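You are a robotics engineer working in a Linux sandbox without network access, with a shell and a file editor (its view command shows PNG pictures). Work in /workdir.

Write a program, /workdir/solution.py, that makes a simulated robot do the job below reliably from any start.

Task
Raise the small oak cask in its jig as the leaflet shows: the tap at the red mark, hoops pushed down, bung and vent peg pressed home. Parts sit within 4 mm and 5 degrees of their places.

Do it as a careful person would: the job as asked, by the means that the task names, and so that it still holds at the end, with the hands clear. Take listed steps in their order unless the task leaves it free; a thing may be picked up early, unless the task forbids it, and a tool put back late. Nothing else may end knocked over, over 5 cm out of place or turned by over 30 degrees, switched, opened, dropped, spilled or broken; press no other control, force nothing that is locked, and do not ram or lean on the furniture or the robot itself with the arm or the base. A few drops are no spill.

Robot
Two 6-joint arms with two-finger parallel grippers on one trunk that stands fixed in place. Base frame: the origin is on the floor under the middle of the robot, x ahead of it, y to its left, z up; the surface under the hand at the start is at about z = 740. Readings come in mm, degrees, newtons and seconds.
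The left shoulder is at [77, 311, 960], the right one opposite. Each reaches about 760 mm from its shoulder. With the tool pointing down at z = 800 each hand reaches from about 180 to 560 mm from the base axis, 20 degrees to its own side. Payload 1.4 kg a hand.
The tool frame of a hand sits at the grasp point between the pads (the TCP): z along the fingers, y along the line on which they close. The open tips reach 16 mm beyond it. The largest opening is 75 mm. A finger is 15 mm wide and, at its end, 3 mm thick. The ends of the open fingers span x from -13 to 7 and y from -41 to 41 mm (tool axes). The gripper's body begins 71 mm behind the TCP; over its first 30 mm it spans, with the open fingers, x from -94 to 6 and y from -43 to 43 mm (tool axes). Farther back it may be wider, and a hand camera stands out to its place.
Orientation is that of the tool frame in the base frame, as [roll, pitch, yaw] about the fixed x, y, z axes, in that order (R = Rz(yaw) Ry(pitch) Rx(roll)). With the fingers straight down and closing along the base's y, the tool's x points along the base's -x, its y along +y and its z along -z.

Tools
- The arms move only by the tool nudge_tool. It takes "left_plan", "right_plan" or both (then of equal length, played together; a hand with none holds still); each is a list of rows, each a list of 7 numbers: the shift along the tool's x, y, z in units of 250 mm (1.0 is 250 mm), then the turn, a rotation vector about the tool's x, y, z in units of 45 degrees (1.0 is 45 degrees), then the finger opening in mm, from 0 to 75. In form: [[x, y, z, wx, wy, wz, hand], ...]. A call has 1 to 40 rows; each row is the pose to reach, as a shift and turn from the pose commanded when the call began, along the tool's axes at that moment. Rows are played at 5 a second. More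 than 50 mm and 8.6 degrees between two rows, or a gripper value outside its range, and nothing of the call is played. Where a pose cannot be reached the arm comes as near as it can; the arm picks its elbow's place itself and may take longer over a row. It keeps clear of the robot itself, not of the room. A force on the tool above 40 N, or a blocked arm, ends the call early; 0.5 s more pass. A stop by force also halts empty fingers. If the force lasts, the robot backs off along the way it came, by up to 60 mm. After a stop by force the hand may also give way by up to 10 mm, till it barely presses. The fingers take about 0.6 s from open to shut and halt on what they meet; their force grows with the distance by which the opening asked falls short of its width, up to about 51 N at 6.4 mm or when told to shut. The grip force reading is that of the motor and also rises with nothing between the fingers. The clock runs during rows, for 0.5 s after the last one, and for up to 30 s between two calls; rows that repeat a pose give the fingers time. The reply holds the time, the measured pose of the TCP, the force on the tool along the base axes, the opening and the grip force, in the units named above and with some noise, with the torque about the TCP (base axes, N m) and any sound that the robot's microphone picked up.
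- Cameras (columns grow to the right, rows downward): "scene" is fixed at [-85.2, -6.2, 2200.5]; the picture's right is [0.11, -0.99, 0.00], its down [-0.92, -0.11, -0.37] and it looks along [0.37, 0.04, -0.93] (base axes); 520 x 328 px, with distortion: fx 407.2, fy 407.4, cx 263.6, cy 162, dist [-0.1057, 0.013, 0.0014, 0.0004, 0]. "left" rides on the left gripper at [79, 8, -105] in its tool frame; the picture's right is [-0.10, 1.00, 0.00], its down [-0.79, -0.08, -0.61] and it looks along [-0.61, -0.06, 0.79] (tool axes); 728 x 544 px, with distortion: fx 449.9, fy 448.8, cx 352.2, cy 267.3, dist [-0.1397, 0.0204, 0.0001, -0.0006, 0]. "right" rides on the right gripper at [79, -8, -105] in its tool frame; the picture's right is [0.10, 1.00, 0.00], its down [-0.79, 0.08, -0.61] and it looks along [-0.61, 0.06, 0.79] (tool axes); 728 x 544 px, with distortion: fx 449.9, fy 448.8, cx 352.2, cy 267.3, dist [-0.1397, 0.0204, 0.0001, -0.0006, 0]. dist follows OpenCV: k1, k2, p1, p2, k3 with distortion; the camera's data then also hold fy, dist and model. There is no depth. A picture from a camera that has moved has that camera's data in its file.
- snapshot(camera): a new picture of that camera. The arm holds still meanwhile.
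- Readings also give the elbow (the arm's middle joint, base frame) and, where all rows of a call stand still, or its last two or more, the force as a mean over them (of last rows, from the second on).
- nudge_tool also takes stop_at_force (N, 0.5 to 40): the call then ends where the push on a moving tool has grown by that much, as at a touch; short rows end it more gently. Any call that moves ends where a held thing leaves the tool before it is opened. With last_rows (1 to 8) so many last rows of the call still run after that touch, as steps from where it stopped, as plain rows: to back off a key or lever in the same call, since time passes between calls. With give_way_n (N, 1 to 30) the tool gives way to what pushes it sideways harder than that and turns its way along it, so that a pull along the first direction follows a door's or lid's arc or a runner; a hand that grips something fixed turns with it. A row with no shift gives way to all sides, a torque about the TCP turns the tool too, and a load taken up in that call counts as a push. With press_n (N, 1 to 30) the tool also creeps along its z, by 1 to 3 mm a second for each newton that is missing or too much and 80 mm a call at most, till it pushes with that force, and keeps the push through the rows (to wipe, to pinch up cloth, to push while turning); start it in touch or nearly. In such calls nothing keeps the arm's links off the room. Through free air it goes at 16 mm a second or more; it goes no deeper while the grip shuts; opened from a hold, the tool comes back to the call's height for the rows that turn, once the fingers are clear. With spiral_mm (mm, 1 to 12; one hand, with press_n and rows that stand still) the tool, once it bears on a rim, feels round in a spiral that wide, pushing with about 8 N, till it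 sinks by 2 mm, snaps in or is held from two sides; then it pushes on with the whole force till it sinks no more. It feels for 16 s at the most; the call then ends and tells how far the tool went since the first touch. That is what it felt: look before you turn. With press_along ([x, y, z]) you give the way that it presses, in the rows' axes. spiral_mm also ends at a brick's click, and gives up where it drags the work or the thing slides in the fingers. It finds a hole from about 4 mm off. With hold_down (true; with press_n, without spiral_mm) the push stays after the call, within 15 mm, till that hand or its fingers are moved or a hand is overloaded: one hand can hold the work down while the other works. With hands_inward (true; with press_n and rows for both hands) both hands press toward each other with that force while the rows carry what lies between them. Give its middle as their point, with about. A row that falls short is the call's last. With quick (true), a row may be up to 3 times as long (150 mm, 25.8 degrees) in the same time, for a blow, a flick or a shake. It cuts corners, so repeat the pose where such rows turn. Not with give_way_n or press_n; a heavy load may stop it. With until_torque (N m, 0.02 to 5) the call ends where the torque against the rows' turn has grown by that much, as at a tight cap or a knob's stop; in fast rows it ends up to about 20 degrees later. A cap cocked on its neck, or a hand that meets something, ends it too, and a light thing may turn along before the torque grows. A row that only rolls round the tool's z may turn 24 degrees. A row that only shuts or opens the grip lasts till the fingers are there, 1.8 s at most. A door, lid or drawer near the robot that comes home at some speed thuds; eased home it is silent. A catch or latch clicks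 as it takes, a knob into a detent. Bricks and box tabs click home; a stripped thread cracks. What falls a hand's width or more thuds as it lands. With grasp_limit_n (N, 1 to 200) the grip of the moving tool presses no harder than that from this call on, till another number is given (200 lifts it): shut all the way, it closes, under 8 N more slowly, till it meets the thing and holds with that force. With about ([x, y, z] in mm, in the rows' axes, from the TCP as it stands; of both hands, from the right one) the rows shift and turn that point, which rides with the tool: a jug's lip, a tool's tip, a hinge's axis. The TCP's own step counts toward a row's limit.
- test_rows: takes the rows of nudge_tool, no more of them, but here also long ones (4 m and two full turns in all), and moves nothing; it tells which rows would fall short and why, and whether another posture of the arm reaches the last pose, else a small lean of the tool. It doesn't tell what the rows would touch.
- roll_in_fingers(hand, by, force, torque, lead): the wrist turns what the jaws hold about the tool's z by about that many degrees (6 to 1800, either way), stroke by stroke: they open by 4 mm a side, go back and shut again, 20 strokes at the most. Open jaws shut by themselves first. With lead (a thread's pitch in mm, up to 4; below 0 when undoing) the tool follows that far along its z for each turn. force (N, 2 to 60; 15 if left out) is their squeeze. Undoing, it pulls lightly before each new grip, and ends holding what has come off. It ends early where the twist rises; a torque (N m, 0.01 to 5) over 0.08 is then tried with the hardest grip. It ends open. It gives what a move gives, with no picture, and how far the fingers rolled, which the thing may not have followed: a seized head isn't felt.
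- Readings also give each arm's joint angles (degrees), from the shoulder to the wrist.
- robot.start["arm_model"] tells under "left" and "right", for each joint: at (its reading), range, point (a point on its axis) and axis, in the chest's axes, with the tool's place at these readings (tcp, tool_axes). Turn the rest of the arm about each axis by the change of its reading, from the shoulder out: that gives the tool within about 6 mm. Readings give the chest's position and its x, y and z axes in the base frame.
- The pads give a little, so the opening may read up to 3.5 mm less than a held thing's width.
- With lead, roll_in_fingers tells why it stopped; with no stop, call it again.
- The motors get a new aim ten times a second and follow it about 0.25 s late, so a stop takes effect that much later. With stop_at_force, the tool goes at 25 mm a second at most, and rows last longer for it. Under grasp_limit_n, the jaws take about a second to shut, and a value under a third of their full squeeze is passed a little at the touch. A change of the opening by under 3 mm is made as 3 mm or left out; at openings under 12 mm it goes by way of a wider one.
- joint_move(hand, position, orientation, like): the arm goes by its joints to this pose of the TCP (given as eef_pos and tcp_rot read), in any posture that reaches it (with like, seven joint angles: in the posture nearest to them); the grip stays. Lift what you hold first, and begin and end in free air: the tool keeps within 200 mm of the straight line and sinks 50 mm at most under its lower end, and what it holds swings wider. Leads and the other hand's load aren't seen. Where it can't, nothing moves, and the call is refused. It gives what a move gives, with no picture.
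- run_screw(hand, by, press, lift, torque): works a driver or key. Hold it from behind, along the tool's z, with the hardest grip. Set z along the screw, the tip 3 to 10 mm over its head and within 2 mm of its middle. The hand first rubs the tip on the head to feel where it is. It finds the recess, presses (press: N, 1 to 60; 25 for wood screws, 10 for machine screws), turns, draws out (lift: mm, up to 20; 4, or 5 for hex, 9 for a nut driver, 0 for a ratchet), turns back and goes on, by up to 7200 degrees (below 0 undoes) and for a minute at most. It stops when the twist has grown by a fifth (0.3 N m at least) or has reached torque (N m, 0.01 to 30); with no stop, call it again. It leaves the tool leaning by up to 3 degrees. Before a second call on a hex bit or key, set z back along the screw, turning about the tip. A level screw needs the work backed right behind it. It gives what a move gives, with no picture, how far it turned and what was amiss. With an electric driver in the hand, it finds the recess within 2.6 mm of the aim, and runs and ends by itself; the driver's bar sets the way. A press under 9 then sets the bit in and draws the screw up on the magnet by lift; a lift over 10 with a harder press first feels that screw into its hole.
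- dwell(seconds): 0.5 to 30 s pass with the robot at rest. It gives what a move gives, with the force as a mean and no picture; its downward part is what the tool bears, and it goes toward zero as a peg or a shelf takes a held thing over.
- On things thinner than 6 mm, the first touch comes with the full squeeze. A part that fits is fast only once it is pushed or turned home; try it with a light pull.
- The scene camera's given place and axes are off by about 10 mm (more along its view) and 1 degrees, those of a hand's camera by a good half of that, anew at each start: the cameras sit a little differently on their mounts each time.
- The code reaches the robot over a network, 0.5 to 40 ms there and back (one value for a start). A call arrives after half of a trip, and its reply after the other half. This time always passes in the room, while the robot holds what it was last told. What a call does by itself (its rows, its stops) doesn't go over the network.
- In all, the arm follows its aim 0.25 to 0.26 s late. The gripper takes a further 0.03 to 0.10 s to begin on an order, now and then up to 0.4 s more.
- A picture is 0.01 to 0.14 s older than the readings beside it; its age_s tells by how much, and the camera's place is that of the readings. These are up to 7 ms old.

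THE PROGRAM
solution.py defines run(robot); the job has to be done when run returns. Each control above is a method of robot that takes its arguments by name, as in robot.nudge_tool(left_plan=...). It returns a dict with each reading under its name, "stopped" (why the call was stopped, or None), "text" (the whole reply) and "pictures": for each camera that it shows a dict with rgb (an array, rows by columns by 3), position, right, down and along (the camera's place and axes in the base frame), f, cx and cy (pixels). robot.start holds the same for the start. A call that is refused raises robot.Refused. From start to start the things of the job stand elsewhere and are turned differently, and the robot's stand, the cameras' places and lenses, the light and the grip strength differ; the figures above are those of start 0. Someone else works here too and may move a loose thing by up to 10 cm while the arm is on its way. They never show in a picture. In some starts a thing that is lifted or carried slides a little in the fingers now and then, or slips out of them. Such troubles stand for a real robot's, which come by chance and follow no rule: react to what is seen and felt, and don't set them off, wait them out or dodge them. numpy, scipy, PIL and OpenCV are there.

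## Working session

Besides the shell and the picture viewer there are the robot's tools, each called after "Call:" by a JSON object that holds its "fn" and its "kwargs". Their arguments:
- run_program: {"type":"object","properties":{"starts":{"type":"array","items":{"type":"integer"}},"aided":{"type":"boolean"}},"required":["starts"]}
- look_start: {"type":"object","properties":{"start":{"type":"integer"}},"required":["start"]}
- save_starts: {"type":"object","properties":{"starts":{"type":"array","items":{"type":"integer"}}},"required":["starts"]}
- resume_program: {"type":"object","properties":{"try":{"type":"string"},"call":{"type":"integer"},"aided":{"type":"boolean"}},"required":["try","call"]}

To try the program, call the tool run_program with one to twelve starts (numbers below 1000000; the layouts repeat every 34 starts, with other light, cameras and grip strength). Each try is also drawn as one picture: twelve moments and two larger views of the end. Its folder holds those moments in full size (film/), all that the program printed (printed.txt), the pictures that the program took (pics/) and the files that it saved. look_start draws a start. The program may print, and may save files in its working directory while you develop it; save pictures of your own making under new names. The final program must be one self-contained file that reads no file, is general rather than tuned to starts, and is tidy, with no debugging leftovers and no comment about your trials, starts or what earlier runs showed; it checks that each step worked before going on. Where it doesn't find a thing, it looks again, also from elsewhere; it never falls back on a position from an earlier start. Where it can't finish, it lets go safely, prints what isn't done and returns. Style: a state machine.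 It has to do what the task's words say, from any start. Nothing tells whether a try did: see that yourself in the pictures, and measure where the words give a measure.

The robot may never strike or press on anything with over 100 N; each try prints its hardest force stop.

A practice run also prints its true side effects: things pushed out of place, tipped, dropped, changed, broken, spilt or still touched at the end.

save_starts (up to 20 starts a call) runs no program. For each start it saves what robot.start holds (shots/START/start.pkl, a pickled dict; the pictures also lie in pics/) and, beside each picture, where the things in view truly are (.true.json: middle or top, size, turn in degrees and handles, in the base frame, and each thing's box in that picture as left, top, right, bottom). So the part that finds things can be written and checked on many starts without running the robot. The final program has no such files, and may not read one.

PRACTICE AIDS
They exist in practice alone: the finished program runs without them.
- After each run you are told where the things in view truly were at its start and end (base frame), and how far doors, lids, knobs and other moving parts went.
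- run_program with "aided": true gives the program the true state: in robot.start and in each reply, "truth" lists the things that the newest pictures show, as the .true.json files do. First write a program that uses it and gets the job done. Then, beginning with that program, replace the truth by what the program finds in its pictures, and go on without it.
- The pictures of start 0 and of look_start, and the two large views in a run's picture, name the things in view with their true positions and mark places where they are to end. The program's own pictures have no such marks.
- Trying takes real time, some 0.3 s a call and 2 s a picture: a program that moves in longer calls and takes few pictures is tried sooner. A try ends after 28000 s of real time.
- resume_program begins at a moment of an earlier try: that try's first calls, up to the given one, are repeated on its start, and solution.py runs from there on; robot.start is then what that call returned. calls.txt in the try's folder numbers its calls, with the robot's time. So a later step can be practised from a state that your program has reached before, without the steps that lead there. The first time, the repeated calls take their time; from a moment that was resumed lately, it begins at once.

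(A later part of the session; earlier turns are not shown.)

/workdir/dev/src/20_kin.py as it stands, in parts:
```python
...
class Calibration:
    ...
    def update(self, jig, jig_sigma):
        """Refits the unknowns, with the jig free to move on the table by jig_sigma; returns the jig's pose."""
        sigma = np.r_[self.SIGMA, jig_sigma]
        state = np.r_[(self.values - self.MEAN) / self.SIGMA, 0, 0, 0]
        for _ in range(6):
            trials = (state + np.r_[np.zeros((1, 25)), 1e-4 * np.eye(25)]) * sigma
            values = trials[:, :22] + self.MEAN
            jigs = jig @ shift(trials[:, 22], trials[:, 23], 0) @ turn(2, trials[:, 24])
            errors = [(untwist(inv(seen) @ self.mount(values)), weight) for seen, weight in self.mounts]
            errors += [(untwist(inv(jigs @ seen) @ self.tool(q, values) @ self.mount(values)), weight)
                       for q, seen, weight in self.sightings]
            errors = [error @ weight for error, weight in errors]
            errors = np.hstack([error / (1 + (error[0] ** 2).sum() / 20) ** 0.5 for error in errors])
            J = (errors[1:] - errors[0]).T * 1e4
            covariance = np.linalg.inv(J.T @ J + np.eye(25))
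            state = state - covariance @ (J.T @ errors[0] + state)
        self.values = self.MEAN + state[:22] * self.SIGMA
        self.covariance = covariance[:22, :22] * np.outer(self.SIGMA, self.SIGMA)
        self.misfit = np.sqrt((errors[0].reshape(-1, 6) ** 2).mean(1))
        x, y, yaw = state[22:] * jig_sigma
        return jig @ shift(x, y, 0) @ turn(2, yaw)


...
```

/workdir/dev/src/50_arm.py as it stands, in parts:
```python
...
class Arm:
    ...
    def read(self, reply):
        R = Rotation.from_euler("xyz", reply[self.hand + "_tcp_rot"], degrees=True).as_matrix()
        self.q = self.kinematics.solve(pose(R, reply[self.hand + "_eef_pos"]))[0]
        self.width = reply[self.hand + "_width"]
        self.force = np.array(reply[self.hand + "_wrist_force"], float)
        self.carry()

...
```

```bash
cd /workdir/dev; cat src/50_arm.py src/60_cell.py
```

```text
# ---------------------------------------------------------------- motion

class LostGrip(Trouble):
    """The held thing has left the fingers."""


def hand_spheres(width):
    """Rows of x, y, z and radius that cover the gripper and its camera in the tool frame."""
    rows = []
    for z, count in ((15, 3), (10, 4), (4, 5), (-3, 5), (-10, 6), (-19, 6), (-31, 5), (-45, 5), (-58, 6)):
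        thick, back = [np.interp(-z, -line[:, 2], line[:, k]) for line, k in ((FINGER_FRONT, 1), (FINGER_BACK, 0))]
        radius = max(thick, 2.6) / 2
        rows += [(x, side * (width / 2 + radius), z, radius)
                 for x in np.linspace(7 - radius, back + radius, count) for side in (1, -1)]
    rows += [(x, y, -75, 13) for x in np.linspace(-83, -5, 5) for y in (-32, -11, 11, 32)]
    rows += [(-76, 0, -95, 22), (-44, 0, -108, 34), (-44, 0, -140, 34), (-85, 0, -166, 38), (82, 0, -109, 23)]
    return np.array(rows + [(x, 0, -113, 11) for x in (0, 18, 36, 54)], float)


def fence(x0, x1, y0, y1, z0, z1):
    return Body("fence", Shape().box(x0, x1, y0, y1, z0, z1, "unknown", False), np.eye(4))


class Arm:
    """One arm: its state, its paths through the room, and their execution against the joints' friction."""

    LEVER = np.array([8.0, 8.0, 6.0, 4.5, 3.5, 2.0])

    def __init__(self, cell, hand):
        self.cell, self.hand = cell, hand
        self.kinematics = Kinematics(cell.robot.start, hand)
        self.calibration = Calibration(self.kinematics, hand)
        self.local = np.eye(4)
        self.held, self.grip = None, None
        self.read(cell.robot.start)
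        self.command, self.opening = self.q.copy(), 75.0
        self.rise = np.array([0.22, 0.7, 0.4, 0.5, 0.42, 0.28])
        self.fall = -self.rise
        self.in_step = True

    # state

    def read(self, reply):
        R = Rotation.from_euler("xyz", reply[self.hand + "_tcp_rot"], degrees=True).as_matrix()
        self.q = self.kinematics.solve(pose(R, reply[self.hand + "_eef_pos"]))[0]
        self.width = reply[self.hand + "_width"]
        self.force = np.array(reply[self.hand + "_wrist_force"], float)
        self.carry()

    def carry(self):
        if self.held:
            self.held.pose = self.tool() @ self.grip

    def tool(self, q=None):
        return self.local @ self.calibration.tool(self.q if q is None else q)

    def solve(self, T):
        return self.calibration.solve(inv(self.local) @ T)

    def take(self, body):
        self.held, self.grip = body, None if body is None else inv(self.tool()) @ body.pose

    # clearance

    def spheres(self, q, width=None):
        """Centres and radii of spheres that cover the hand and the arm from the elbow on."""
        rows = hand_spheres(self.width if width is None else width)
        joints = self.kinematics.forward(q)[1]
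        share = np.linspace(0, 1, 7)[:, None]
        fore = joints[..., 2:3, :] + share * (joints[..., 3:4, :] - joints[..., 2:3, :])
        upper = joints[..., 1:2, :] + share[4:6] * (joints[..., 2:3, :] - joints[..., 1:2, :])
        points = np.concatenate([apply(self.tool(q), rows[:, :3]), joints[..., 4:5, :], fore, upper], -2)
        return points, np.r_[rows[:, 3], 42, np.full(9, 46.0)]

    def load(self, q):
        points = self.held.shape.skin()
        return apply(self.tool(q) @ self.grip, points), np.full(len(points), 1.0)

    def gaps(self, q, width=None, skip=(), loaded=True):
        """Least distance of the arm and its load from everything else, for each posture."""
        parts = [self.spheres(q, width)] + ([self.load(q)] if self.held and loaded else [])
        points, radii = np.concatenate([p for p, _ in parts], -2), np.concatenate([r for _, r in parts])
        gap = self.cell.gaps(points, radii, (self.held, *skip))
        other = self.cell.other(self)
        if other in skip:
            return gap
        return np.minimum(gap, apart(self.spheres(q, width), other.spheres(other.q)) - 25)

    # paths

    def steps(self, a, b, size=12.0):
        count = int((np.abs(b - a) * self.LEVER).sum() / 1.5 / size) + 1
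        return a + (b - a) * np.arange(1, count + 1)[:, None] / count

    def route(self, goal, margin=18.0):
        """Corner postures of a free way to the goal, from a lazily checked road map."""
        ends = np.array([self.q, goal])
        end_gaps, end_points = self.gaps(ends), self.tool(ends)[:, :3, 3]

        def free(q):
            away = norm(self.tool(q)[:, None, :3, 3] - end_points)
            need = np.minimum(margin, (end_gaps + 0.2 * away - 2).min(1))
            return (self.gaps(q) >= need) & (self.kinematics.room(q) > min(3, self.kinematics.room(ends).min() - 0.1))

        if free(self.steps(*ends)).all():
            return [goal]
        rng = np.random.default_rng(0)
        for count in (120, 400):
            share = np.clip(rng.uniform(-0.5, 1.5, (count, 1)), 0, 1)
            scale = rng.uniform(0.15, 1.3, (count, 1))
            drawn = ends[0] + share * (ends[1] - ends[0]) + scale * rng.normal([0, -14, -2, -8, 0, 0], [8, 12, 14, 16, 14, 14], (count, 6))
            nodes = np.r_[ends, drawn[free(drawn)]]
            cost = norm((nodes[:, None] - nodes) * self.LEVER) + 40
            checked = set()
            for _ in range(count):
                before = dijkstra(cost, indices=1, return_predecessors=True)[1]
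                if before[0] < 0:
                    break
                chain = [0]
                while chain[-1] != 1:
                    chain.append(before[chain[-1]])
                for i, j in zip(chain, chain[1:]):
                    if (i, j) not in checked and not free(self.steps(nodes[i], nodes[j])).all():
                        cost[i, j] = cost[j, i] = 0
                        break
                    checked.add((i, j))
                else:
                    return list(nodes[chain[1:]])
        raise Trouble(f"no free way for the {self.hand} arm")

    def travel(self, goal, margin=18.0):
        """Goes to a posture round all that is known, slower where it passes close."""
        fine, last = [], self.q
        for corner in self.route(goal, margin):
            part = self.steps(last, corner, 4.0)
            stride = np.clip(ndimage.minimum_filter1d(self.gaps(part), 9) / 4.5, 2, 9)
            mark = np.floor(np.cumsum(1 / stride))
            fine += list(part[:-1][np.diff(mark) > 0]) + [corner]
            last = corner
        self.play(fine)

    def straight(self, T, step=8.0):
        """Postures along the straight way of the tool to T."""
        way = untwist(inv(self.tool()) @ T)
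        q, room = self.solve(between(self.tool(), T, int(max(norm(way[:3]), 3 * norm(way[3:])) / step) + 1))
        if room.min() < min(1.5, self.kinematics.room(self.q) - 0.5):
            raise Trouble(f"the {self.hand} arm cannot follow a straight way")
        return q

    def slide(self, T, step=8.0, learn=True):
        self.play(self.straight(T, step), learn=learn)

    # execution

    def send(self, commands, opening=None, **options):
        """Plays commanded postures as rows."""
        if opening is not None:
            self.opening = float(np.clip(opening, 0, 75))
        limits = self.kinematics.limits + [0.3, -0.3]
        queue, last = [], self.command
        for q in np.clip(commands, limits[:, 0], limits[:, 1]):
            way = untwist(inv(self.kinematics.tool(last)) @ self.kinematics.tool(q))
            count = int(max(norm(way[:3]) / 44, norm(way[3:]) / 7.5)) + 1
            queue += list(last + (q - last) * np.arange(1, count + 1)[:, None] / count)
            last = q
        for first in range(0, len(queue), 40):
            part = np.array(queue[first:first + 40])
            ways = untwist(inv(self.kinematics.tool(self.command)) @ self.kinematics.tool(part)) / np.repeat([250, 45], 3)
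            rows = np.c_[ways, np.full(len(part), self.opening)].tolist()
            reply = self.cell.note(self.cell.robot.nudge_tool(**{self.hand + "_plan": rows}, **options))
            self.command = part[-1]
            if reply["stopped"] or "short" in reply["text"] or "out of reach" in reply["text"]:
                self.command, self.in_step = self.q.copy(), False
                raise Trouble(f"the {self.hand} arm was stopped: {reply['stopped'] or reply['text']}")

    def play(self, postures, learn=True):
        """Moves through postures, leading each joint by as much as its friction holds it back."""
        aim, command, commands = self.q.copy(), self.command.copy(), []
        run = np.zeros(6)
        for q in postures:
            change = np.where(np.abs(q - aim) > 0.04, q - aim, 0)
            run = np.where(change * run < 0, 0, run) + change
            aim = aim + change
            command = np.where(change == 0, command, aim + np.where(change > 0, self.rise, self.fall))
            commands.append(command)
        self.send(commands + [command])
        if learn:
            lag = np.clip(self.command - self.q, -2.2, 2.2)
            gain = np.where(np.abs(run) > 0.5, 0.45, np.where((self.q - aim) * run < 0, 0.45, 0.3))
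            self.rise += np.where(run > 0, gain * (lag - self.rise), 0)
            self.fall += np.where(run < 0, gain * (lag - self.fall), 0)

    def settle(self, T, within=0.8, point=(0, 0, 0), tries=6):
        """Corrects the last millimetres, until a point given in the tool frame is where T has it."""
        goal = self.solve(T)[0]
        for _ in range(tries):
            error = apply(self.tool(), point) - apply(T, point)
            if norm(error * [1, 1, 0.7]) < within and norm(untwist(inv(T) @ self.tool())[3:]) < 0.7:
                break
            _, joints, axes = self.kinematics.forward(self.q)
            J = np.cross(axes, apply(self.tool(), point) - joints).T * np.pi / 180
            best = None
            for chosen in itertools.product((0, 1), repeat=6):
                moving = np.array(chosen, bool)
                A = np.r_[J, 1.2 * np.eye(6)][:, moving]
                change = np.zeros(6)
                change[moving] = np.linalg.lstsq(A, np.r_[-error, 1.2 * (goal - self.q)], rcond=None)[0]
                cost = (norm(J @ change + error) ** 2 + 1.44 * norm(self.q + change - goal) ** 2
                        + (0.012 * norm(J.T) ** 2 * moving).sum())
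                if moving.any() and (best is None or cost < best[0]):
                    best = cost, change
            self.play([self.q + best[1]])
        return apply(self.tool(), point) - apply(T, point)

    def set_opening(self, opening, **options):
        self.send([self.command] * 4, opening, **options)


def apart(first, second):
    """Least distance between sets of spheres (many postures of the first) and one other set."""
    (a, ra), (b, rb) = first, second
    keep_a, keep_b = [(r > 12.5) | (np.arange(len(r)) % 6 == 0) for r in (ra, rb)]
    d = cdist(a[..., keep_a, :].reshape(-1, 3), b[keep_b]) - rb[keep_b]
    return (d.min(1).reshape(a.shape[:-2] + (-1,)) - ra[keep_a]).min(-1)


class Cell:
    """The two arms, their cameras, and what is known of the things on the table."""

    def __init__(self, robot):
        self.robot = robot
        self.bodies = {}
        self.unseen = fence(150, 900, -700, 800, 700, 912)
        self.leaflet = Body("leaflet", Shape().box(0, 200, -170, 430, -20, 330, "unknown", False), on_table(738, 0) @ turn(1, 14))
        self.fences = [self.unseen, self.leaflet, fence(-300, 135, -600, 600, 0, 905), fence(-300, 120, -190, 190, 0, 1700),
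                       fence(0, 1200, -1200, -575, 0, 930)]
        self.arms = {hand: Arm(self, hand) for hand in HANDS}

    def other(self, arm):
        return self.arms[HANDS[arm.hand == "left"]]

    def add(self, name, shape, at):
        self.bodies[name] = Body(name, shape, at)
        return self.bodies[name]

    def note(self, reply):
        for arm in self.arms.values():
            arm.read(reply)
        return reply

    def gaps(self, points, radii, skip=()):
        """Least distance of each set of spheres from the table and the things on it."""
        flat, sizes = points.reshape(-1, 3), np.broadcast_to(radii, points.shape[:-1]).ravel()
        gap = np.minimum(flat[:, 2] - sizes - TABLE, 80)
        for body in [*self.bodies.values(), *self.fences]:
            if body not in skip:
                box = apply(body.pose, body.shape.corners)
                near = np.flatnonzero(((flat > box.min(0) - 90) & (flat < box.max(0) + 90)).all(1))
                if len(near):
                    gap[near] = np.minimum(gap[near], body.shape.distance(apply(inv(body.pose), flat[near]), sizes[near]))
        return gap.reshape(points.shape[:-1]).min(-1)

    # looking

    def view_of(self, arm, picture):
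        view = View(picture, arm.tool() @ arm.calibration.mount(), arm.hand)
        other = self.other(arm)
        joints = other.kinematics.forward(other.q)[1]
        limbs = Shape()
        for a, b in zip(joints[1:4], joints[2:5]):
            limbs.block([end + 38 * np.array(c) for end in (a, b) for c in ((1, 1, 0), (1, -1, 0), (-1, 0, 1), (-1, 0, -1))], "unknown", False)
        view.q, view.fingers = arm.q.copy(), hand_shape(round(arm.width, 1))
        view.blockers = [Body("hand", hand_shape(round(other.width, 1)), other.tool()), Body("arm", limbs, np.eye(4))]
        view.cover(self.own_hand(view))
        return view

    def look(self, arm):
        self.note(self.robot.dwell(seconds=0.5))
        return self.view_of(arm, self.robot.snapshot(camera=arm.hand)["pictures"][arm.hand])

    def own_hand(self, view):
        return Body("hand", view.fingers, view.pose @ inv(self.arms[view.hand].calibration.mount()))

    def scene(self, view):
        return [*self.bodies.values(), *view.blockers, self.own_hand(view)]

    def renew(self, views):
        """Gives earlier views the camera poses of the present calibration."""
        for view in views:
            calibration = self.arms[view.hand].calibration
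            view.pose = calibration.tool(view.q) @ calibration.mount()

    def viewpoints(self, arm, target, distance, elevation, count=6000, row=140):
        """Free postures from which the arm's camera has the target near the given row of its picture."""
        rng = np.random.default_rng(len(self.bodies))
        azimuth = heading(target - arm.kinematics.base) + rng.uniform(-110, 110, count)
        cameras = (shift(*target) @ turn(2, azimuth) @ turn(1, 90 + rng.uniform(*elevation, count))
                   @ shift(0, 0, -rng.uniform(*distance, count)) @ turn(2, rng.uniform(-180, 180, count))
                   @ turn(0, -np.degrees(np.arctan((267 - row) / 450))))
        q, room = arm.solve(cameras @ inv(arm.calibration.mount()))
        q = q[room > 7][:300]
        return q[arm.gaps(q, skip=[self.other(arm)]) > 22] if len(q) else q

    def park(self, arm):
        """Takes the arm out of the other's way, to its own side."""
        side = 1 if arm.hand == "left" else -1
        arm.local = np.eye(4)
        arm.travel(np.array([18.0 * side, -22, 118, 50, 0, 0]))

    # calibration

    def sight_fingers(self, view):
        calibration = self.arms[view.hand].calibration
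        hand, kept = self.own_hand(view), view.pose
        view.pose = hand.pose @ calibration.nominal
        loose = Loose(view, 1.3 * calibration.SIGMA[6:12])
        result = fit([view], [hand], lambda view: [hand, *self.bodies.values()], [loose], [loose])[hand]
        if result.share > 0.7:
            calibration.mounts.append((inv(hand.pose) @ view.pose, weight_of(loose.covariance, [0.2] * 3 + [0.1] * 3)))
        view.pose = kept

    def sight_jig(self, view):
        """Finds the jig in a view without trusting the camera's pose; returns where it appears to stand."""
        calibration = self.arms[view.hand].calibration
        known = self.bodies.get("jig")
        middle, reach = (known.pose[:2, 3], (70, 70)) if known else ((560, 50), (330, 420))
        yaws = heading(known.pose[:, 0]) + np.arange(-9, 10, 3) if known else np.arange(-180, 180, 6)
        for at, _ in candidates([view], JIG, yaws, middle, reach, 1, step=2.5 if known else 4.0):
            jig = Body("jig", JIG, at)
            sight = apply(inv(at), view.pose[:3, 3])
            line = turn(2, heading(sight)) @ turn(1, np.degrees(np.arccos(unit(sight)[2])))
            loose = Loose(jig, [5, 5, 18, 3, 3, 3], shift(0, 0, 14) @ line)
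            others = [body for body in self.bodies.values() if body is not known]
            fit([view], [jig], lambda view: [jig, self.own_hand(view), *view.blockers, *others], [loose], [loose])
            kept, loose = view.pose, Loose(view, [12, 12, 12, 3, 3, 3])
            result = fit([view], [jig], lambda view: [jig, self.own_hand(view), *view.blockers, *others], [loose])[jig]
            seen, view.pose = inv(jig.pose) @ view.pose, kept
            if result.share > 0.7 and result.faint > 0.45 and result.count > 40:
                calibration.sightings.append((view.q, seen, weight_of(loose.covariance, [0.5] * 3 + [0.08] * 3)))
                return at
        return None

    def calibrate(self, arm, distance, count):
        """Looks at the jig from postures that differ as much as they can from those used so far."""
        jig, views = self.bodies["jig"], []
        options = self.viewpoints(arm, jig.pose[:3, 3] + 20 * UP, distance, (40, 88))
        options = options[arm.gaps(options) > 22]
        options = options[[clear_view(self, arm, q, jig) > 0.75 for q in options]]
        chosen, spread = [], np.array([0.5, 1, 1, 1.3, 1.3, 0.6])
        used = [q for q, _, _ in arm.calibration.sightings] or [arm.q]
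        while len(chosen) < min(count, len(options)):
            chosen.append(options[cdist(options * spread, np.array(used + chosen) * spread).min(1).argmax()])
        while chosen:
            arm.travel(chosen.pop(int(np.argmin(norm((chosen - arm.q) * arm.LEVER)))), 25)
            views.append(self.look(arm))
            if len(arm.calibration.mounts) < 5:
                self.sight_fingers(views[-1])
            self.sight_jig(views[-1])
            jig.pose = arm.calibration.update(jig.pose, np.array([30, 30, 5]) * self.jig_free)
        return views


def clear_view(cell, arm, q, body, points=None, blockers=()):
    """The share of a body's points that the arm's camera would see from posture q."""
    tool = arm.tool(q)
    camera = tool @ arm.calibration.mount()
    points = apply(body.pose, body.shape.skin() if points is None else points)
    seen = apply(inv(camera), points)
    x, y = seen[:, 0] / seen[:, 2], seen[:, 1] / seen[:, 2]
    framed = (seen[:, 2] > 60) & (np.abs(x) < 0.78) & (y > -0.58) & (y < 0.33)
    scene = [other for other in cell.bodies.values() if other is not body and other.shape.half[2] > 20]
    scene += [Body("hand", hand_shape(round(arm.opening)), tool), *blockers]
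    depth = cast(scene, camera[:3, 3], unit(points - camera[:3, 3]))[0]
    return (framed & (depth > norm(seen) - 3)).mean()
```

```bash
cd /workdir/dev; cat dbg.py exp1.py core.py build.py lay.py dims.py ba3.py; cat /tmp/v.py
```

```text
# ---- practice only
import pickle as _pk, time as _tm, sys as _sys, traceback as _tb
np.set_printoptions(precision=1,suppress=True,linewidth=200)
DBG=SimpleNamespace(calls=0,fits=[],truth={},t0=_tm.time(),clock=0,log=[])
SHAPES={k:v for k,v in list(globals().items()) if isinstance(v,Shape)}
def P(*a):
    print('[%d %ds %ds]'%(DBG.calls,DBG.clock,_tm.time()-DBG.t0),*[('%.2f'%x if isinstance(x,(float,np.floating)) else x) for x in a],flush=True)
class Rec:
    def __init__(s,r): s._r=r; s.start=r.start; s.Refused=r.Refused; [p.__setitem__('id','000_'+c) for c,p in r.start['pictures'].items()]; DBG.truth=r.start.get('truth',[])
    def __getattr__(s,n):
        f=getattr(s._r,n)
        def g(**k):
            r=f(**k); DBG.calls+=1; DBG.clock=r.get('clock',DBG.clock)
            for c,p in (r.get('pictures') or {}).items(): p['id']='%03d_%s'%(DBG.calls,c)
            if r.get('truth'): DBG.truth=r['truth']
            if r.get('stopped') or any(w in r['text'] for w in ('short','sound','heard','reach','click','thud')): P('REPLY',n,r.get('stopped'),[l for l in r['text'].split('\n') if not l.startswith(('left_','right_','chest','clock'))])
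            DBG.last=r
            return r
        return g
_vinit=View.__init__
def _vi(s,picture,at,hand=None):
    _vinit(s,picture,at,hand); s.meta={k:v for k,v in picture.items() if k!='rgb'}
View.__init__=_vi
def _sh(sh):
    for k,v in SHAPES.items():
        if v is sh: return k
    return ('raw',sh.planes,sh.kinds,sh.tubes,sh.edges,sh.corners)
_fit=fit
def fit(views,bodies,scene,loose,coarse=()):
    ids={}; B=[]
    def ref(b):
        if b not in ids: ids[b]=len(B); B.append([b,b.pose.copy()])
        return ids[b]
    rec=dict(call=DBG.calls,by=_sys._getframe(1).f_code.co_name,views=[(v.meta,v.pose.copy(),v.hand,[ref(b) for b in scene(v)]) for v in views],bodies=[ref(b) for b in bodies])
    key=lambda t:('v',views.index(t)) if isinstance(t,View) else ('b',ref(t))
    rec['loose']=[([key(t) for t in l.seats if not isinstance(t,View) or t in views],l.sigma,l.frame,l in coarse) for l in loose]
    r=_fit(views,bodies,scene,loose,coarse)
    rec['B']=[(b.name,_sh(b.shape),p,b.pose.copy()) for b,p in B]; rec['after']=[v.pose.copy() for v in views]; rec['res']=[vars(r[b]) for b in bodies]
    DBG.fits.append(rec)
    if rec['by'] not in QUIET: P(' fit#%d'%(len(DBG.fits)-1),rec['by'],[v.meta['id'] for v in views][:3],' '.join('%s %.2f/%.2f/%d'%(b.name,r[b].share,r[b].faint,r[b].count) for b in bodies),*[l.state*l.sigma for l in loose[:4]])
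    return r
QUIET=set()
def guarded(f):
    def run(robot):
        try: f(Rec(robot))
        except BaseException: _tb.print_exc(file=_sys.stdout)
        _pk.dump((DBG.fits,DBG.log),open('fits.pkl','wb'))
    return run
def survey(cell):
    views=[]
    for arm in cell.arms.values():
        v=cell.view_of(arm,cell.robot.start['pictures'][arm.hand]); cell.sight_fingers(v); views.append(v)
        arm.calibration.update(np.eye(4),np.zeros(3))
    for arm in sorted(cell.arms.values(),key=lambda a:-a.tool()[2,3]): cell.park(arm)
    for arm,spots in ((cell.arms['left'],[(430,400),(660,420),(660,120),(500,90)]),(cell.arms['right'],[(440,-380),(660,-250),(400,-130),(600,-30)])):
        for x,y in spots:
            Q=cell.viewpoints(arm,np.array([x,y,750.]),(300,420),(45,88))
            cams=arm.tool(Q)@arm.calibration.mount()
            steep=unit(cams[:,:3,3]-[x,y,750])[:,2]
            arm.travel(Q[np.argmax(steep-np.abs(Q[:,5])/300-np.abs(Q[:,4])/300)],25); views.append(cell.look(arm))
        if 'jig' not in cell.bodies:
            at=cell.sight_jig(views[-1]); cell.add('jig',JIG,at)
        cell.jig_free=arm.hand=='left'
        views+=cell.calibrate(arm,(280,380),6)
        P(arm.hand,'jig',untwist(cell.bodies['jig'].pose),np.round(arm.calibration.values,2).tolist(),arm.calibration.misfit)
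        cell.park(arm)
    cell.renew(views)
    return views
@guarded
def run(robot):
    cell=Cell(robot)
    views=survey(cell)
    DBG.log.append(([(v.meta,v.pose,v.hand,v.q,[(b.name,_sh(b.shape),b.pose) for b in v.blockers]) for v in views],cell.bodies['jig'].pose,{h:(a.calibration.values,a.calibration.sightings,a.calibration.mounts) for h,a in cell.arms.items()}))
    P('done')
"""dev: load the source parts into this namespace"""
import glob as _g, os as _o, pickle, sys, time
for _f in sorted(_g.glob('/workdir/dev/src/*.py')):
    if not _o.path.basename(_f).startswith('99'): exec(compile(open(_f).read(),_f,'exec'))
np.set_printoptions(precision=2,suppress=True,linewidth=220)
sys.path.insert(0,'/workdir/dev')
from sheet import sheet, gam
def overlay(view,bodies,scene,scale=1,crop=None,g=0.7,meas=True):
    im=gam(view.rgb[:,:,::-1],g); im=cv2.resize(im,None,fx=scale,fy=scale,interpolation=cv2.INTER_CUBIC); P=[]
    for b in bodies:
        e=expect(view,b,scene)
        if len(e.points)<2: continue
        measure(e,5); w=shares(e.offset,e.strength,1.2).sum(1); P.append(e.pixels)
        for p,ww,f in zip(e.pixels,w,e.firm):
            c=((0,255,0) if f else (255,200,0)) if ww>0.5 else ((255,0,255) if f else (0,0,255))
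            cv2.circle(im,tuple((((p+0.5)*scale-0.5)*16).round().astype(int)),int(12*max(1,scale/2)),c,-1,cv2.LINE_AA,4)
    if crop and P:
        c=(np.concatenate(P).min(0)+np.concatenate(P).max(0))/2*scale
        x0=int(np.clip(c[0]-crop[0]/2,0,max(0,im.shape[1]-crop[0]))); y0=int(np.clip(c[1]-crop[1]/2,0,max(0,im.shape[0]-crop[1])))
        im=im[y0:y0+crop[1],x0:x0+crop[0]]
    return im
import glob,sys,os
parts=[f for f in sorted(glob.glob('/workdir/dev/src/*.py'))]
s=''.join(open(f).read() for f in parts)
for x in sys.argv[1:]: s+='\n\n'+open('/workdir/dev/'+x).read()
compile(s,'solution.py','exec'); open('/workdir/solution.py','w').write(s); print(len(s.splitlines()),'lines')
import json,glob,pickle,numpy as np
def layout(i):
    D={}
    for f in glob.glob(f'/workdir/shots/{i}/pics/*true.json'):
        for t in json.load(open(f))['things']: D[(t['name'],tuple(t['centre']))]=t
    return list(D.values())
if __name__=='__main__':
  for i in range(34):
    T=layout(i); s=pickle.load(open(f'/workdir/shots/{i}/start.pkl','rb'))
    g=lambda n:[t for t in T if t['name']==n]
    f=lambda t,y=1:'%d,%d'%tuple(t['centre'][:2])+(',%d'%t['yaw'] if y else '')
    st=g('oak stave'); L=[t for t in st if t['centre'][1]>150]
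    print(i,np.round(s['chest position']).astype(int),'tap',*map(f,g('tap stave')),'L',len(L),*([np.mean([t['centre'][:2] for t in L],0).round().astype(int),L[0]['yaw']] if L else []),'| ir',*[f(t,0) for t in g('iron hoop')],'bo',*map(f,g('cask bottom')),'he',*[f(t,0) for t in g('cask head')],'cu',*[f(t,0) for t in g('copper hoop')],'bu',*map(f,g('rubber bung')),set(t['name'] for t in T)-{'tap stave','oak stave','iron hoop','cask bottom','cask head','copper hoop','rubber bung'} or '')
from core import *
G=dict(jx0=-95.,jx1=90.,jy=90.,jz=14.,ri=68.,ro=75.,rz=22.,dr=55.4,dz=28.,mx0=-93.8,mx1=-76.,my=12.8,mz=15.,
       hr=65.,hi=63.,hh=20.,cr=69.8,ci=67.8,ch=16.,br=55.2,bz=8.4,bl=40.,bw=8.4,bh=22.,er=55.6,ez=8.4,eb=18.6,eh=21.,ei=10.,
       kl=135.6,kx0=-27.,kx1=37.3,kz=26.3,tl=50.3,tw=22.3,tz=19.2,ur=15.,uh=35.,uz=21.,ui=4.,uo=-27.5,po=27.5,pr=6.,ph=42.,pz=22.,
       sa=17.7,R0=62.3,R1=62.3,R1b=63.5,R2=67.,R3=69.3,R4=69.3,R4b=67.5,R5=67.,R6=64.5,R6b=62.3,R7=62.3,R8=60.8,
       a0=53.,a1=53.,a2=57.,a3=59.5,a4=59.5,a5=57.,a6=54.,a7=53.,ar=56.5,z1=21.,z2=42.,z3=62.,z4=90.,z5=107.,z6=130.,z7=140.,z8=148.,z9=150.,tapz=42.)
def section(r,a,z,half,n=6):
    t=np.radians(np.linspace(-half,half,n+1)); w=a*np.tan(t[-1])
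    return np.r_[np.c_[r*np.cos(t),r*np.sin(t),np.full(n+1,z)],[[a,-w,z],[a,w,z]]]
def stave(g,tap=False):
    s=Shape(6.); h=g['sa']
    for (r0,a0,z0),(r1,a1,z1) in [(('R0','a0',0),('R1','a1','z1')),(('R1b','a1','z1'),('R2','a2','z2')),(('R2','a2','z2'),('R3','a3','z3')),(('R3','a3','z3'),('R4','a4','z4')),
        (('R4b','a4','z4'),('R5','a5','z5')),(('R5','a5','z5'),('R6','a6','z6')),(('R6b','a6','z6'),('R7','a7','z7'))]:
        s.block(np.r_[section(g[r0],g[a0],g.get(z0,0.),h),section(g[r1],g[a1],g[z1],h)],'oak')
    t=np.radians(np.linspace(-h,h,5))
    for k in range(4):
        s.block([(r*np.cos(a),r*np.sin(a),z) for a in t[k:k+2] for r,z in ((g['R7'],g['z7']),(g['R7'],g['z8']),(g['R8'],g['z9']),(g['ar'],g['z9']),(g['ar'],g['z7']))],'oak')
    if tap: s.box(64,96,-14,14,g['tapz']-14,g['tapz']+16,'unknown',False)
    return s
def jig(g):
    s=Shape(); s.box(g['jx0'],g['jx1'],-g['jy'],g['jy'],0,g['jz'],'jig').tube(g['ri'],g['ro'],g['jz']-1,g['rz'],'jig').prism(ring(g['dr'],0,10,18),g['jz']-1,g['dz'],'jig')
    return s.prism([[g['mx0'],-g['my']],[g['mx0'],g['my']],[g['mx1'],0]],g['mz']-.3,g['mz'],'mark')
def hoop(g): return Shape().tube(g['hi'],g['hr'],0,g['hh'],'iron')
def copper(g): return Shape().tube(g['ci'],g['cr'],0,g['ch'],'copper')
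def bottom(g): return Shape().prism(ring(g['br'],0,10),0,g['bz'],'lid').box(-g['bl'],g['bl'],-g['bw'],g['bw'],1,g['bh'],'lid')
def head(g): return Shape(6).tube(g['ei'],g['er'],0,g['ez'],'lid').tube(g['ei'],g['eb'],1,g['eh'],'lid')
def rack(g): return Shape().box(-g['kl'],g['kl'],g['kx0'],g['kx1'],0,g['kz'],'pine')
def tray(g): return Shape(5).box(-g['tl'],g['tl'],-g['tw'],g['tw'],0,g['tz'],'pine')
def bung(g): return Shape(3).tube(g['ui'],g['ur'],g['uz']-7,g['uh']-7,'rubber')
def peg(g): return Shape(2.5).tube(0,g['pr'],g['pz']-7,g['ph']-7,'pine')
from scipy.spatial import cKDTree
def ba(views,bodies,builders,loose,G,free,rounds,extra=lambda v:[],use=lambda v,b:True,prior=3.,tie=None,quiet=False):
    """bodies: list of Body with .kind; builders: kind->f(G)"""
    G0=dict(G); nud=np.r_[np.zeros((1,6)),1e-3*np.eye(6)]; nf=len(free)
    for reach,scale in rounds:
        S={k:f(G) for k,f in builders.items()}; D={}
        for b in bodies: b.shape=S[b.kind]
        for j,p in enumerate(free):
            g=dict(G); g[p]+=0.003
            for k,f in builders.items():
                if any(p.startswith(x) for x in PRE[k]): D[j,k]=f(g)
        N=nf+6*len(loose); A=np.eye(N); r=-np.concatenate([[(G[p]-G0[p])/prior for p in free]]+[l.state for l in loose]); stat={}
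        for v in views:
            scene=[b for b in bodies if getattr(b,'only',None) is None or v in b.only]+extra(v)
            for b in bodies:
                if b not in scene or not use(v,b): continue
                e=expect(v,b,scene)
                if len(e.points)<5: continue
                measure(e,reach); cols=[];J=[]; eye=(inv(b.pose)@v.pose)[:3,3]
                for j in range(nf):
                    if (j,b.kind) in D:
                        P=D[j,b.kind].outline(eye)[0]; d,i=cKDTree(P).query(e.points); P=np.where(d[:,None]<0.02,P[i],e.points)
                        cols.append(j); J.append(((v.project(apply(b.pose,P))-e.pixels)*e.normal).sum(1)/0.003*prior)
                for k,l in enumerate(loose):
                    if l.moves(e):
                        m=l.pixels(e,l.state+nud); cols+=range(nf+6*k,nf+6*k+6); J+=list(1e3*((m[1:]-m[0])*e.normal).sum(-1))
                w=shares(e.offset,e.strength,scale); stat.setdefault(b.kind,[]).append(np.c_[w.sum(1),(w*e.offset**2).sum(1),e.firm])
                if not J: continue
                J=np.array(J).T; w=w/(0.8*scale**2); A[np.ix_(cols,cols)]+=(J.T*w.sum(1))@J; r[cols]+=J.T@(w*e.offset).sum(1)
        C=np.linalg.inv(A); d=C@r*(1.4 if scale>1.3 else 1.1)
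        for j,p in enumerate(free): G[p]+=d[j]*prior
        for k,l in enumerate(loose): l.set(l.state+d[nf+6*k:][:6])
    print(' '.join(f'{p}={G[p]:.2f}({np.sqrt(C[j,j])*prior:.2f})' for j,p in enumerate(free)))
    for k,s in stat.items():
        s=np.concatenate(s); f=s[:,2]>0; print(k,len(s),f.sum(),'w firm %.2f soft %.2f rms %.2f'%(s[f,0].mean(),s[~f,0].mean() if (~f).any() else 0,np.sqrt(s[:,1].sum()/s[:,0].sum())))
    for b in bodies: b.shape=builders[b.kind](G)
PRE=dict(jig=('j','r','d','m'),hoop=('h',),copper=('c',),bottom=('b',),head=('e',),rack=('k',),tray=('t',),bung=('u',),peg=('p',),stave=('s','R','a','z'),tap=('s','R','a','z'))
BUILD=dict(jig=jig,hoop=hoop,copper=copper,bottom=bottom,head=head,rack=rack,tray=tray,bung=bung,peg=peg,stave=stave,tap=lambda g:stave(g,True))
from dims import *
L=pickle.load(open('/workdir/runs/006_start0/log.pkl','rb'))[:55]
TC,C,XO,_=pickle.load(open('/workdir/dev/tc2.pkl','rb'))
def mount(h):
    sg=1 if h=='left' else -1
    M=np.c_[[-0.0975*sg,0.9952,0],[-0.7873,-0.0771*sg,-0.6122],[-0.6093,-0.0597*sg,0.7907]]
    return pose(Rotation.from_matrix(M).as_matrix(),[79.2,7.8*sg,-105])
V=[View(r['pic'],T,r['cam']) for r,T in zip(L,TC)]
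HS=hand_shape(75); M={}
for h,i in (('left',15),('right',41)):
    v=View(L[i]['pic'],on_table(0,0,0,300)@DOWN@mount(h),h); b=Body('hand',HS,on_table(0,0,0,300)@DOWN); l=Loose(v,[3.3,3.3,6.5,.35,.35,.35])
    t=time.time(); r=fit([v],[b],lambda v:[b],[l],[l]); M[h]=inv(b.pose)@v.pose; print(h,r[b],l.state*l.sigma,np.sqrt(np.diag(l.covariance)),time.time()-t)
extra=lambda v:[Body('hand',HS,v.pose@inv(M[v.hand]))]
B=[];loose=[]
def add(kind,T,sig,piv=np.eye(4)):
    b=Body(kind,BUILD[kind](G),T); b.kind=kind; B.append(b); b.l=Loose(b,sig,piv); loose.append(b.l); return b
for n,k in (('jig','jig'),('hoop1','hoop'),('hoop2','hoop'),('copper','copper'),('bottom','bottom'),('head','head'),('rackL','rack'),('rackR','rack'),('tray','tray')):
    add(k,on_table(*XO[n]),[.5,.5,0,0,0,.5])
for n in ('rackL','rackR'):
    for k in range(-2,3): add('tap' if (n,k)==('rackR',-2) else 'stave',on_table(*XO[n])@shift(52*k,1,6)@turn(2,-90)@shift(-61,0,0),[1.5,1.5,.1,.7,1.5,1.5],shift(60,0,30))
add('bung',on_table(*XO['tray'])@shift(-27.5,0,7),[2,2,0,1,1,0]); add('peg',on_table(*XO['tray'])@shift(27.5,0,7),[3,3,0,2,2,0])
loose+=[Loose(v,[1.5,1.5,1.5,.3,.3,.3]) for v in V]
if __name__=='__main__':
    free=[p for p in G if p not in ('hh','ch','bh','eh','uo','po','tapz','z9','uh','kx0','z1','z2','z3','z5','R0','R1','a0','a1')]
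    t=time.time(); ba(V,B,BUILD,loose,G,free,[(10,4),(10,3),(8,2.5),(8,2),(6,1.5),(6,1.2),(6,1.2)],extra,prior=2.); print(time.time()-t)
    for b in B[9:]: print(b.name,b.l.state*b.l.sigma)
    pickle.dump((G,[b.pose for b in B],[v.pose for v in V],M),open('/workdir/dev/tc3.pkl','wb'))
    idx=[24,25,26,49,51,52]
    sheet([overlay(V[i],B,B+extra(V[i]),2)[:760,400:1200] for i in idx],'/workdir/pics/a.png',3,idx)
import sys; sys.path.insert(0,'/workdir/dev')
from core import *
s=pickle.load(open('/workdir/shots/0/start.pkl','rb'))
cell=Cell(SimpleNamespace(start=s))
for arm in cell.arms.values():
    side=1 if arm.hand=='left' else -1
    q=np.array([18.0 * side, -22, 118, 50, 0, 0]); print(untwist(arm.tool(q)),arm.gaps(q),arm.gaps(arm.q)); t=time.time(); print(arm.route(q),time.time()-t)
    for x,y in [(430,400),(660,420),(660,120),(500,90)] if side>0 else [(440,-380),(660,-250),(400,-130),(600,-30)]:
        t=time.time(); Q=cell.viewpoints(arm,np.array([x,y,750.]),(300,420),(45,88)); print(len(Q),time.time()-t)
    v=cell.view_of(arm,s['pictures'][arm.hand]); cell.sight_fingers(v); arm.calibration.update(np.eye(4),np.zeros(3)); print(arm.calibration.values, arm.calibration.doubt(arm.q))
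    t=time.time(); print(cell.sight_jig(v),time.time()-t)
cell.add('jig',JIG,on_table(490,90)); Q=cell.viewpoints(arm,np.array([490,90,760.]),(280,380),(40,88)); t=time.time(); print(np.round([clear_view(cell,arm,q,cell.bodies['jig']) for q in Q],1),time.time()-t)
```

View /workdir/start0/pics/000_scene.png

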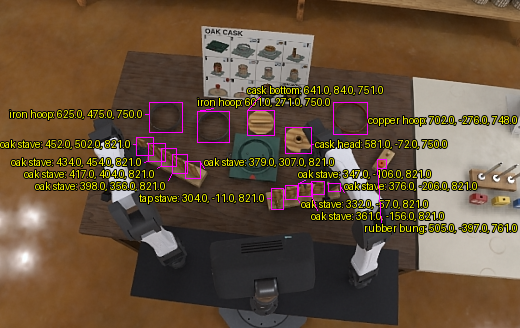

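```bash
cd /workdir/dev; python - <<'E'
import re
p='src/20_kin.py'; s=open(p).read()
s=s.replace("errors = np.hstack([error / (1 + (error[0] ** 2).sum() / 20) ** 0.5 for error in errors])","errors = np.hstack([np.zeros((26, 0))] + [error / (1 + (error[0] ** 2).sum() / 20) ** 0.5 for error in errors])")
open(p,'w').write(s)
p='src/60_cell.py'; s=open(p).read()
s=s.replace("if result.share > 0.7:\n            calibration.mounts","if result.share > 0.6:\n            calibration.mounts")
s=s.replace("        self.bodies = {}\n","        self.bodies = {}\n        self.jig_free = True\n")
open(p,'w').write(s)
E
python /tmp/v.py && python build.py dbg.py exp1.py
```

```text
[315.4  382.9  953.9  -22.93 144.77   6.94] 24.96104972748908 73.75717937978341
[array([ 18., -22., 118.,  50.,   0.,   0.])] 0.006582021713256836
111 0.029940366744995117
85 0.027147769927978516
66 0.027160167694091797
58 0.02687835693359375
[ 0.    0.    0.    0.    0.    0.   -3.65 -2.82  5.74 -0.18  0.01  0.2   0.    0.    0.    0.    0.    0.    0.    0.    0.45  0.3 ] [ 9.5   9.02 11.26  2.66  2.49  2.49]
None 0.6547043323516846
[ 315.46 -383.14  953.94   22.93  144.77   -6.94] 24.997074863290162 21.9901073902346
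[array([-18., -22., 118.,  50.,   0.,   0.])] 0.006673574447631836
114 0.02228569984436035
88 0.021919965744018555
62 0.0223691463470459
47 0.022269725799560547
[ 0.    0.    0.    0.    0.    0.    2.44  0.58 -2.69 -0.14  0.02  0.09  0.    0.    0.    0.    0.    0.    0.    0.    0.45  0.3 ] [ 9.93  8.52 12.32  2.91  2.33  2.4 ]
[[  1.   0.   0. 506.]
 [  0.   1.   0.  86.]
 [  0.   0.   1. 740.]
 [  0.   0.   0.   1.]] 0.6727461814880371
[1.  0.9 1.  1.  1.  1.  0.9 1.  1.  0.9] 0.009288787841796875
1213 lines
```

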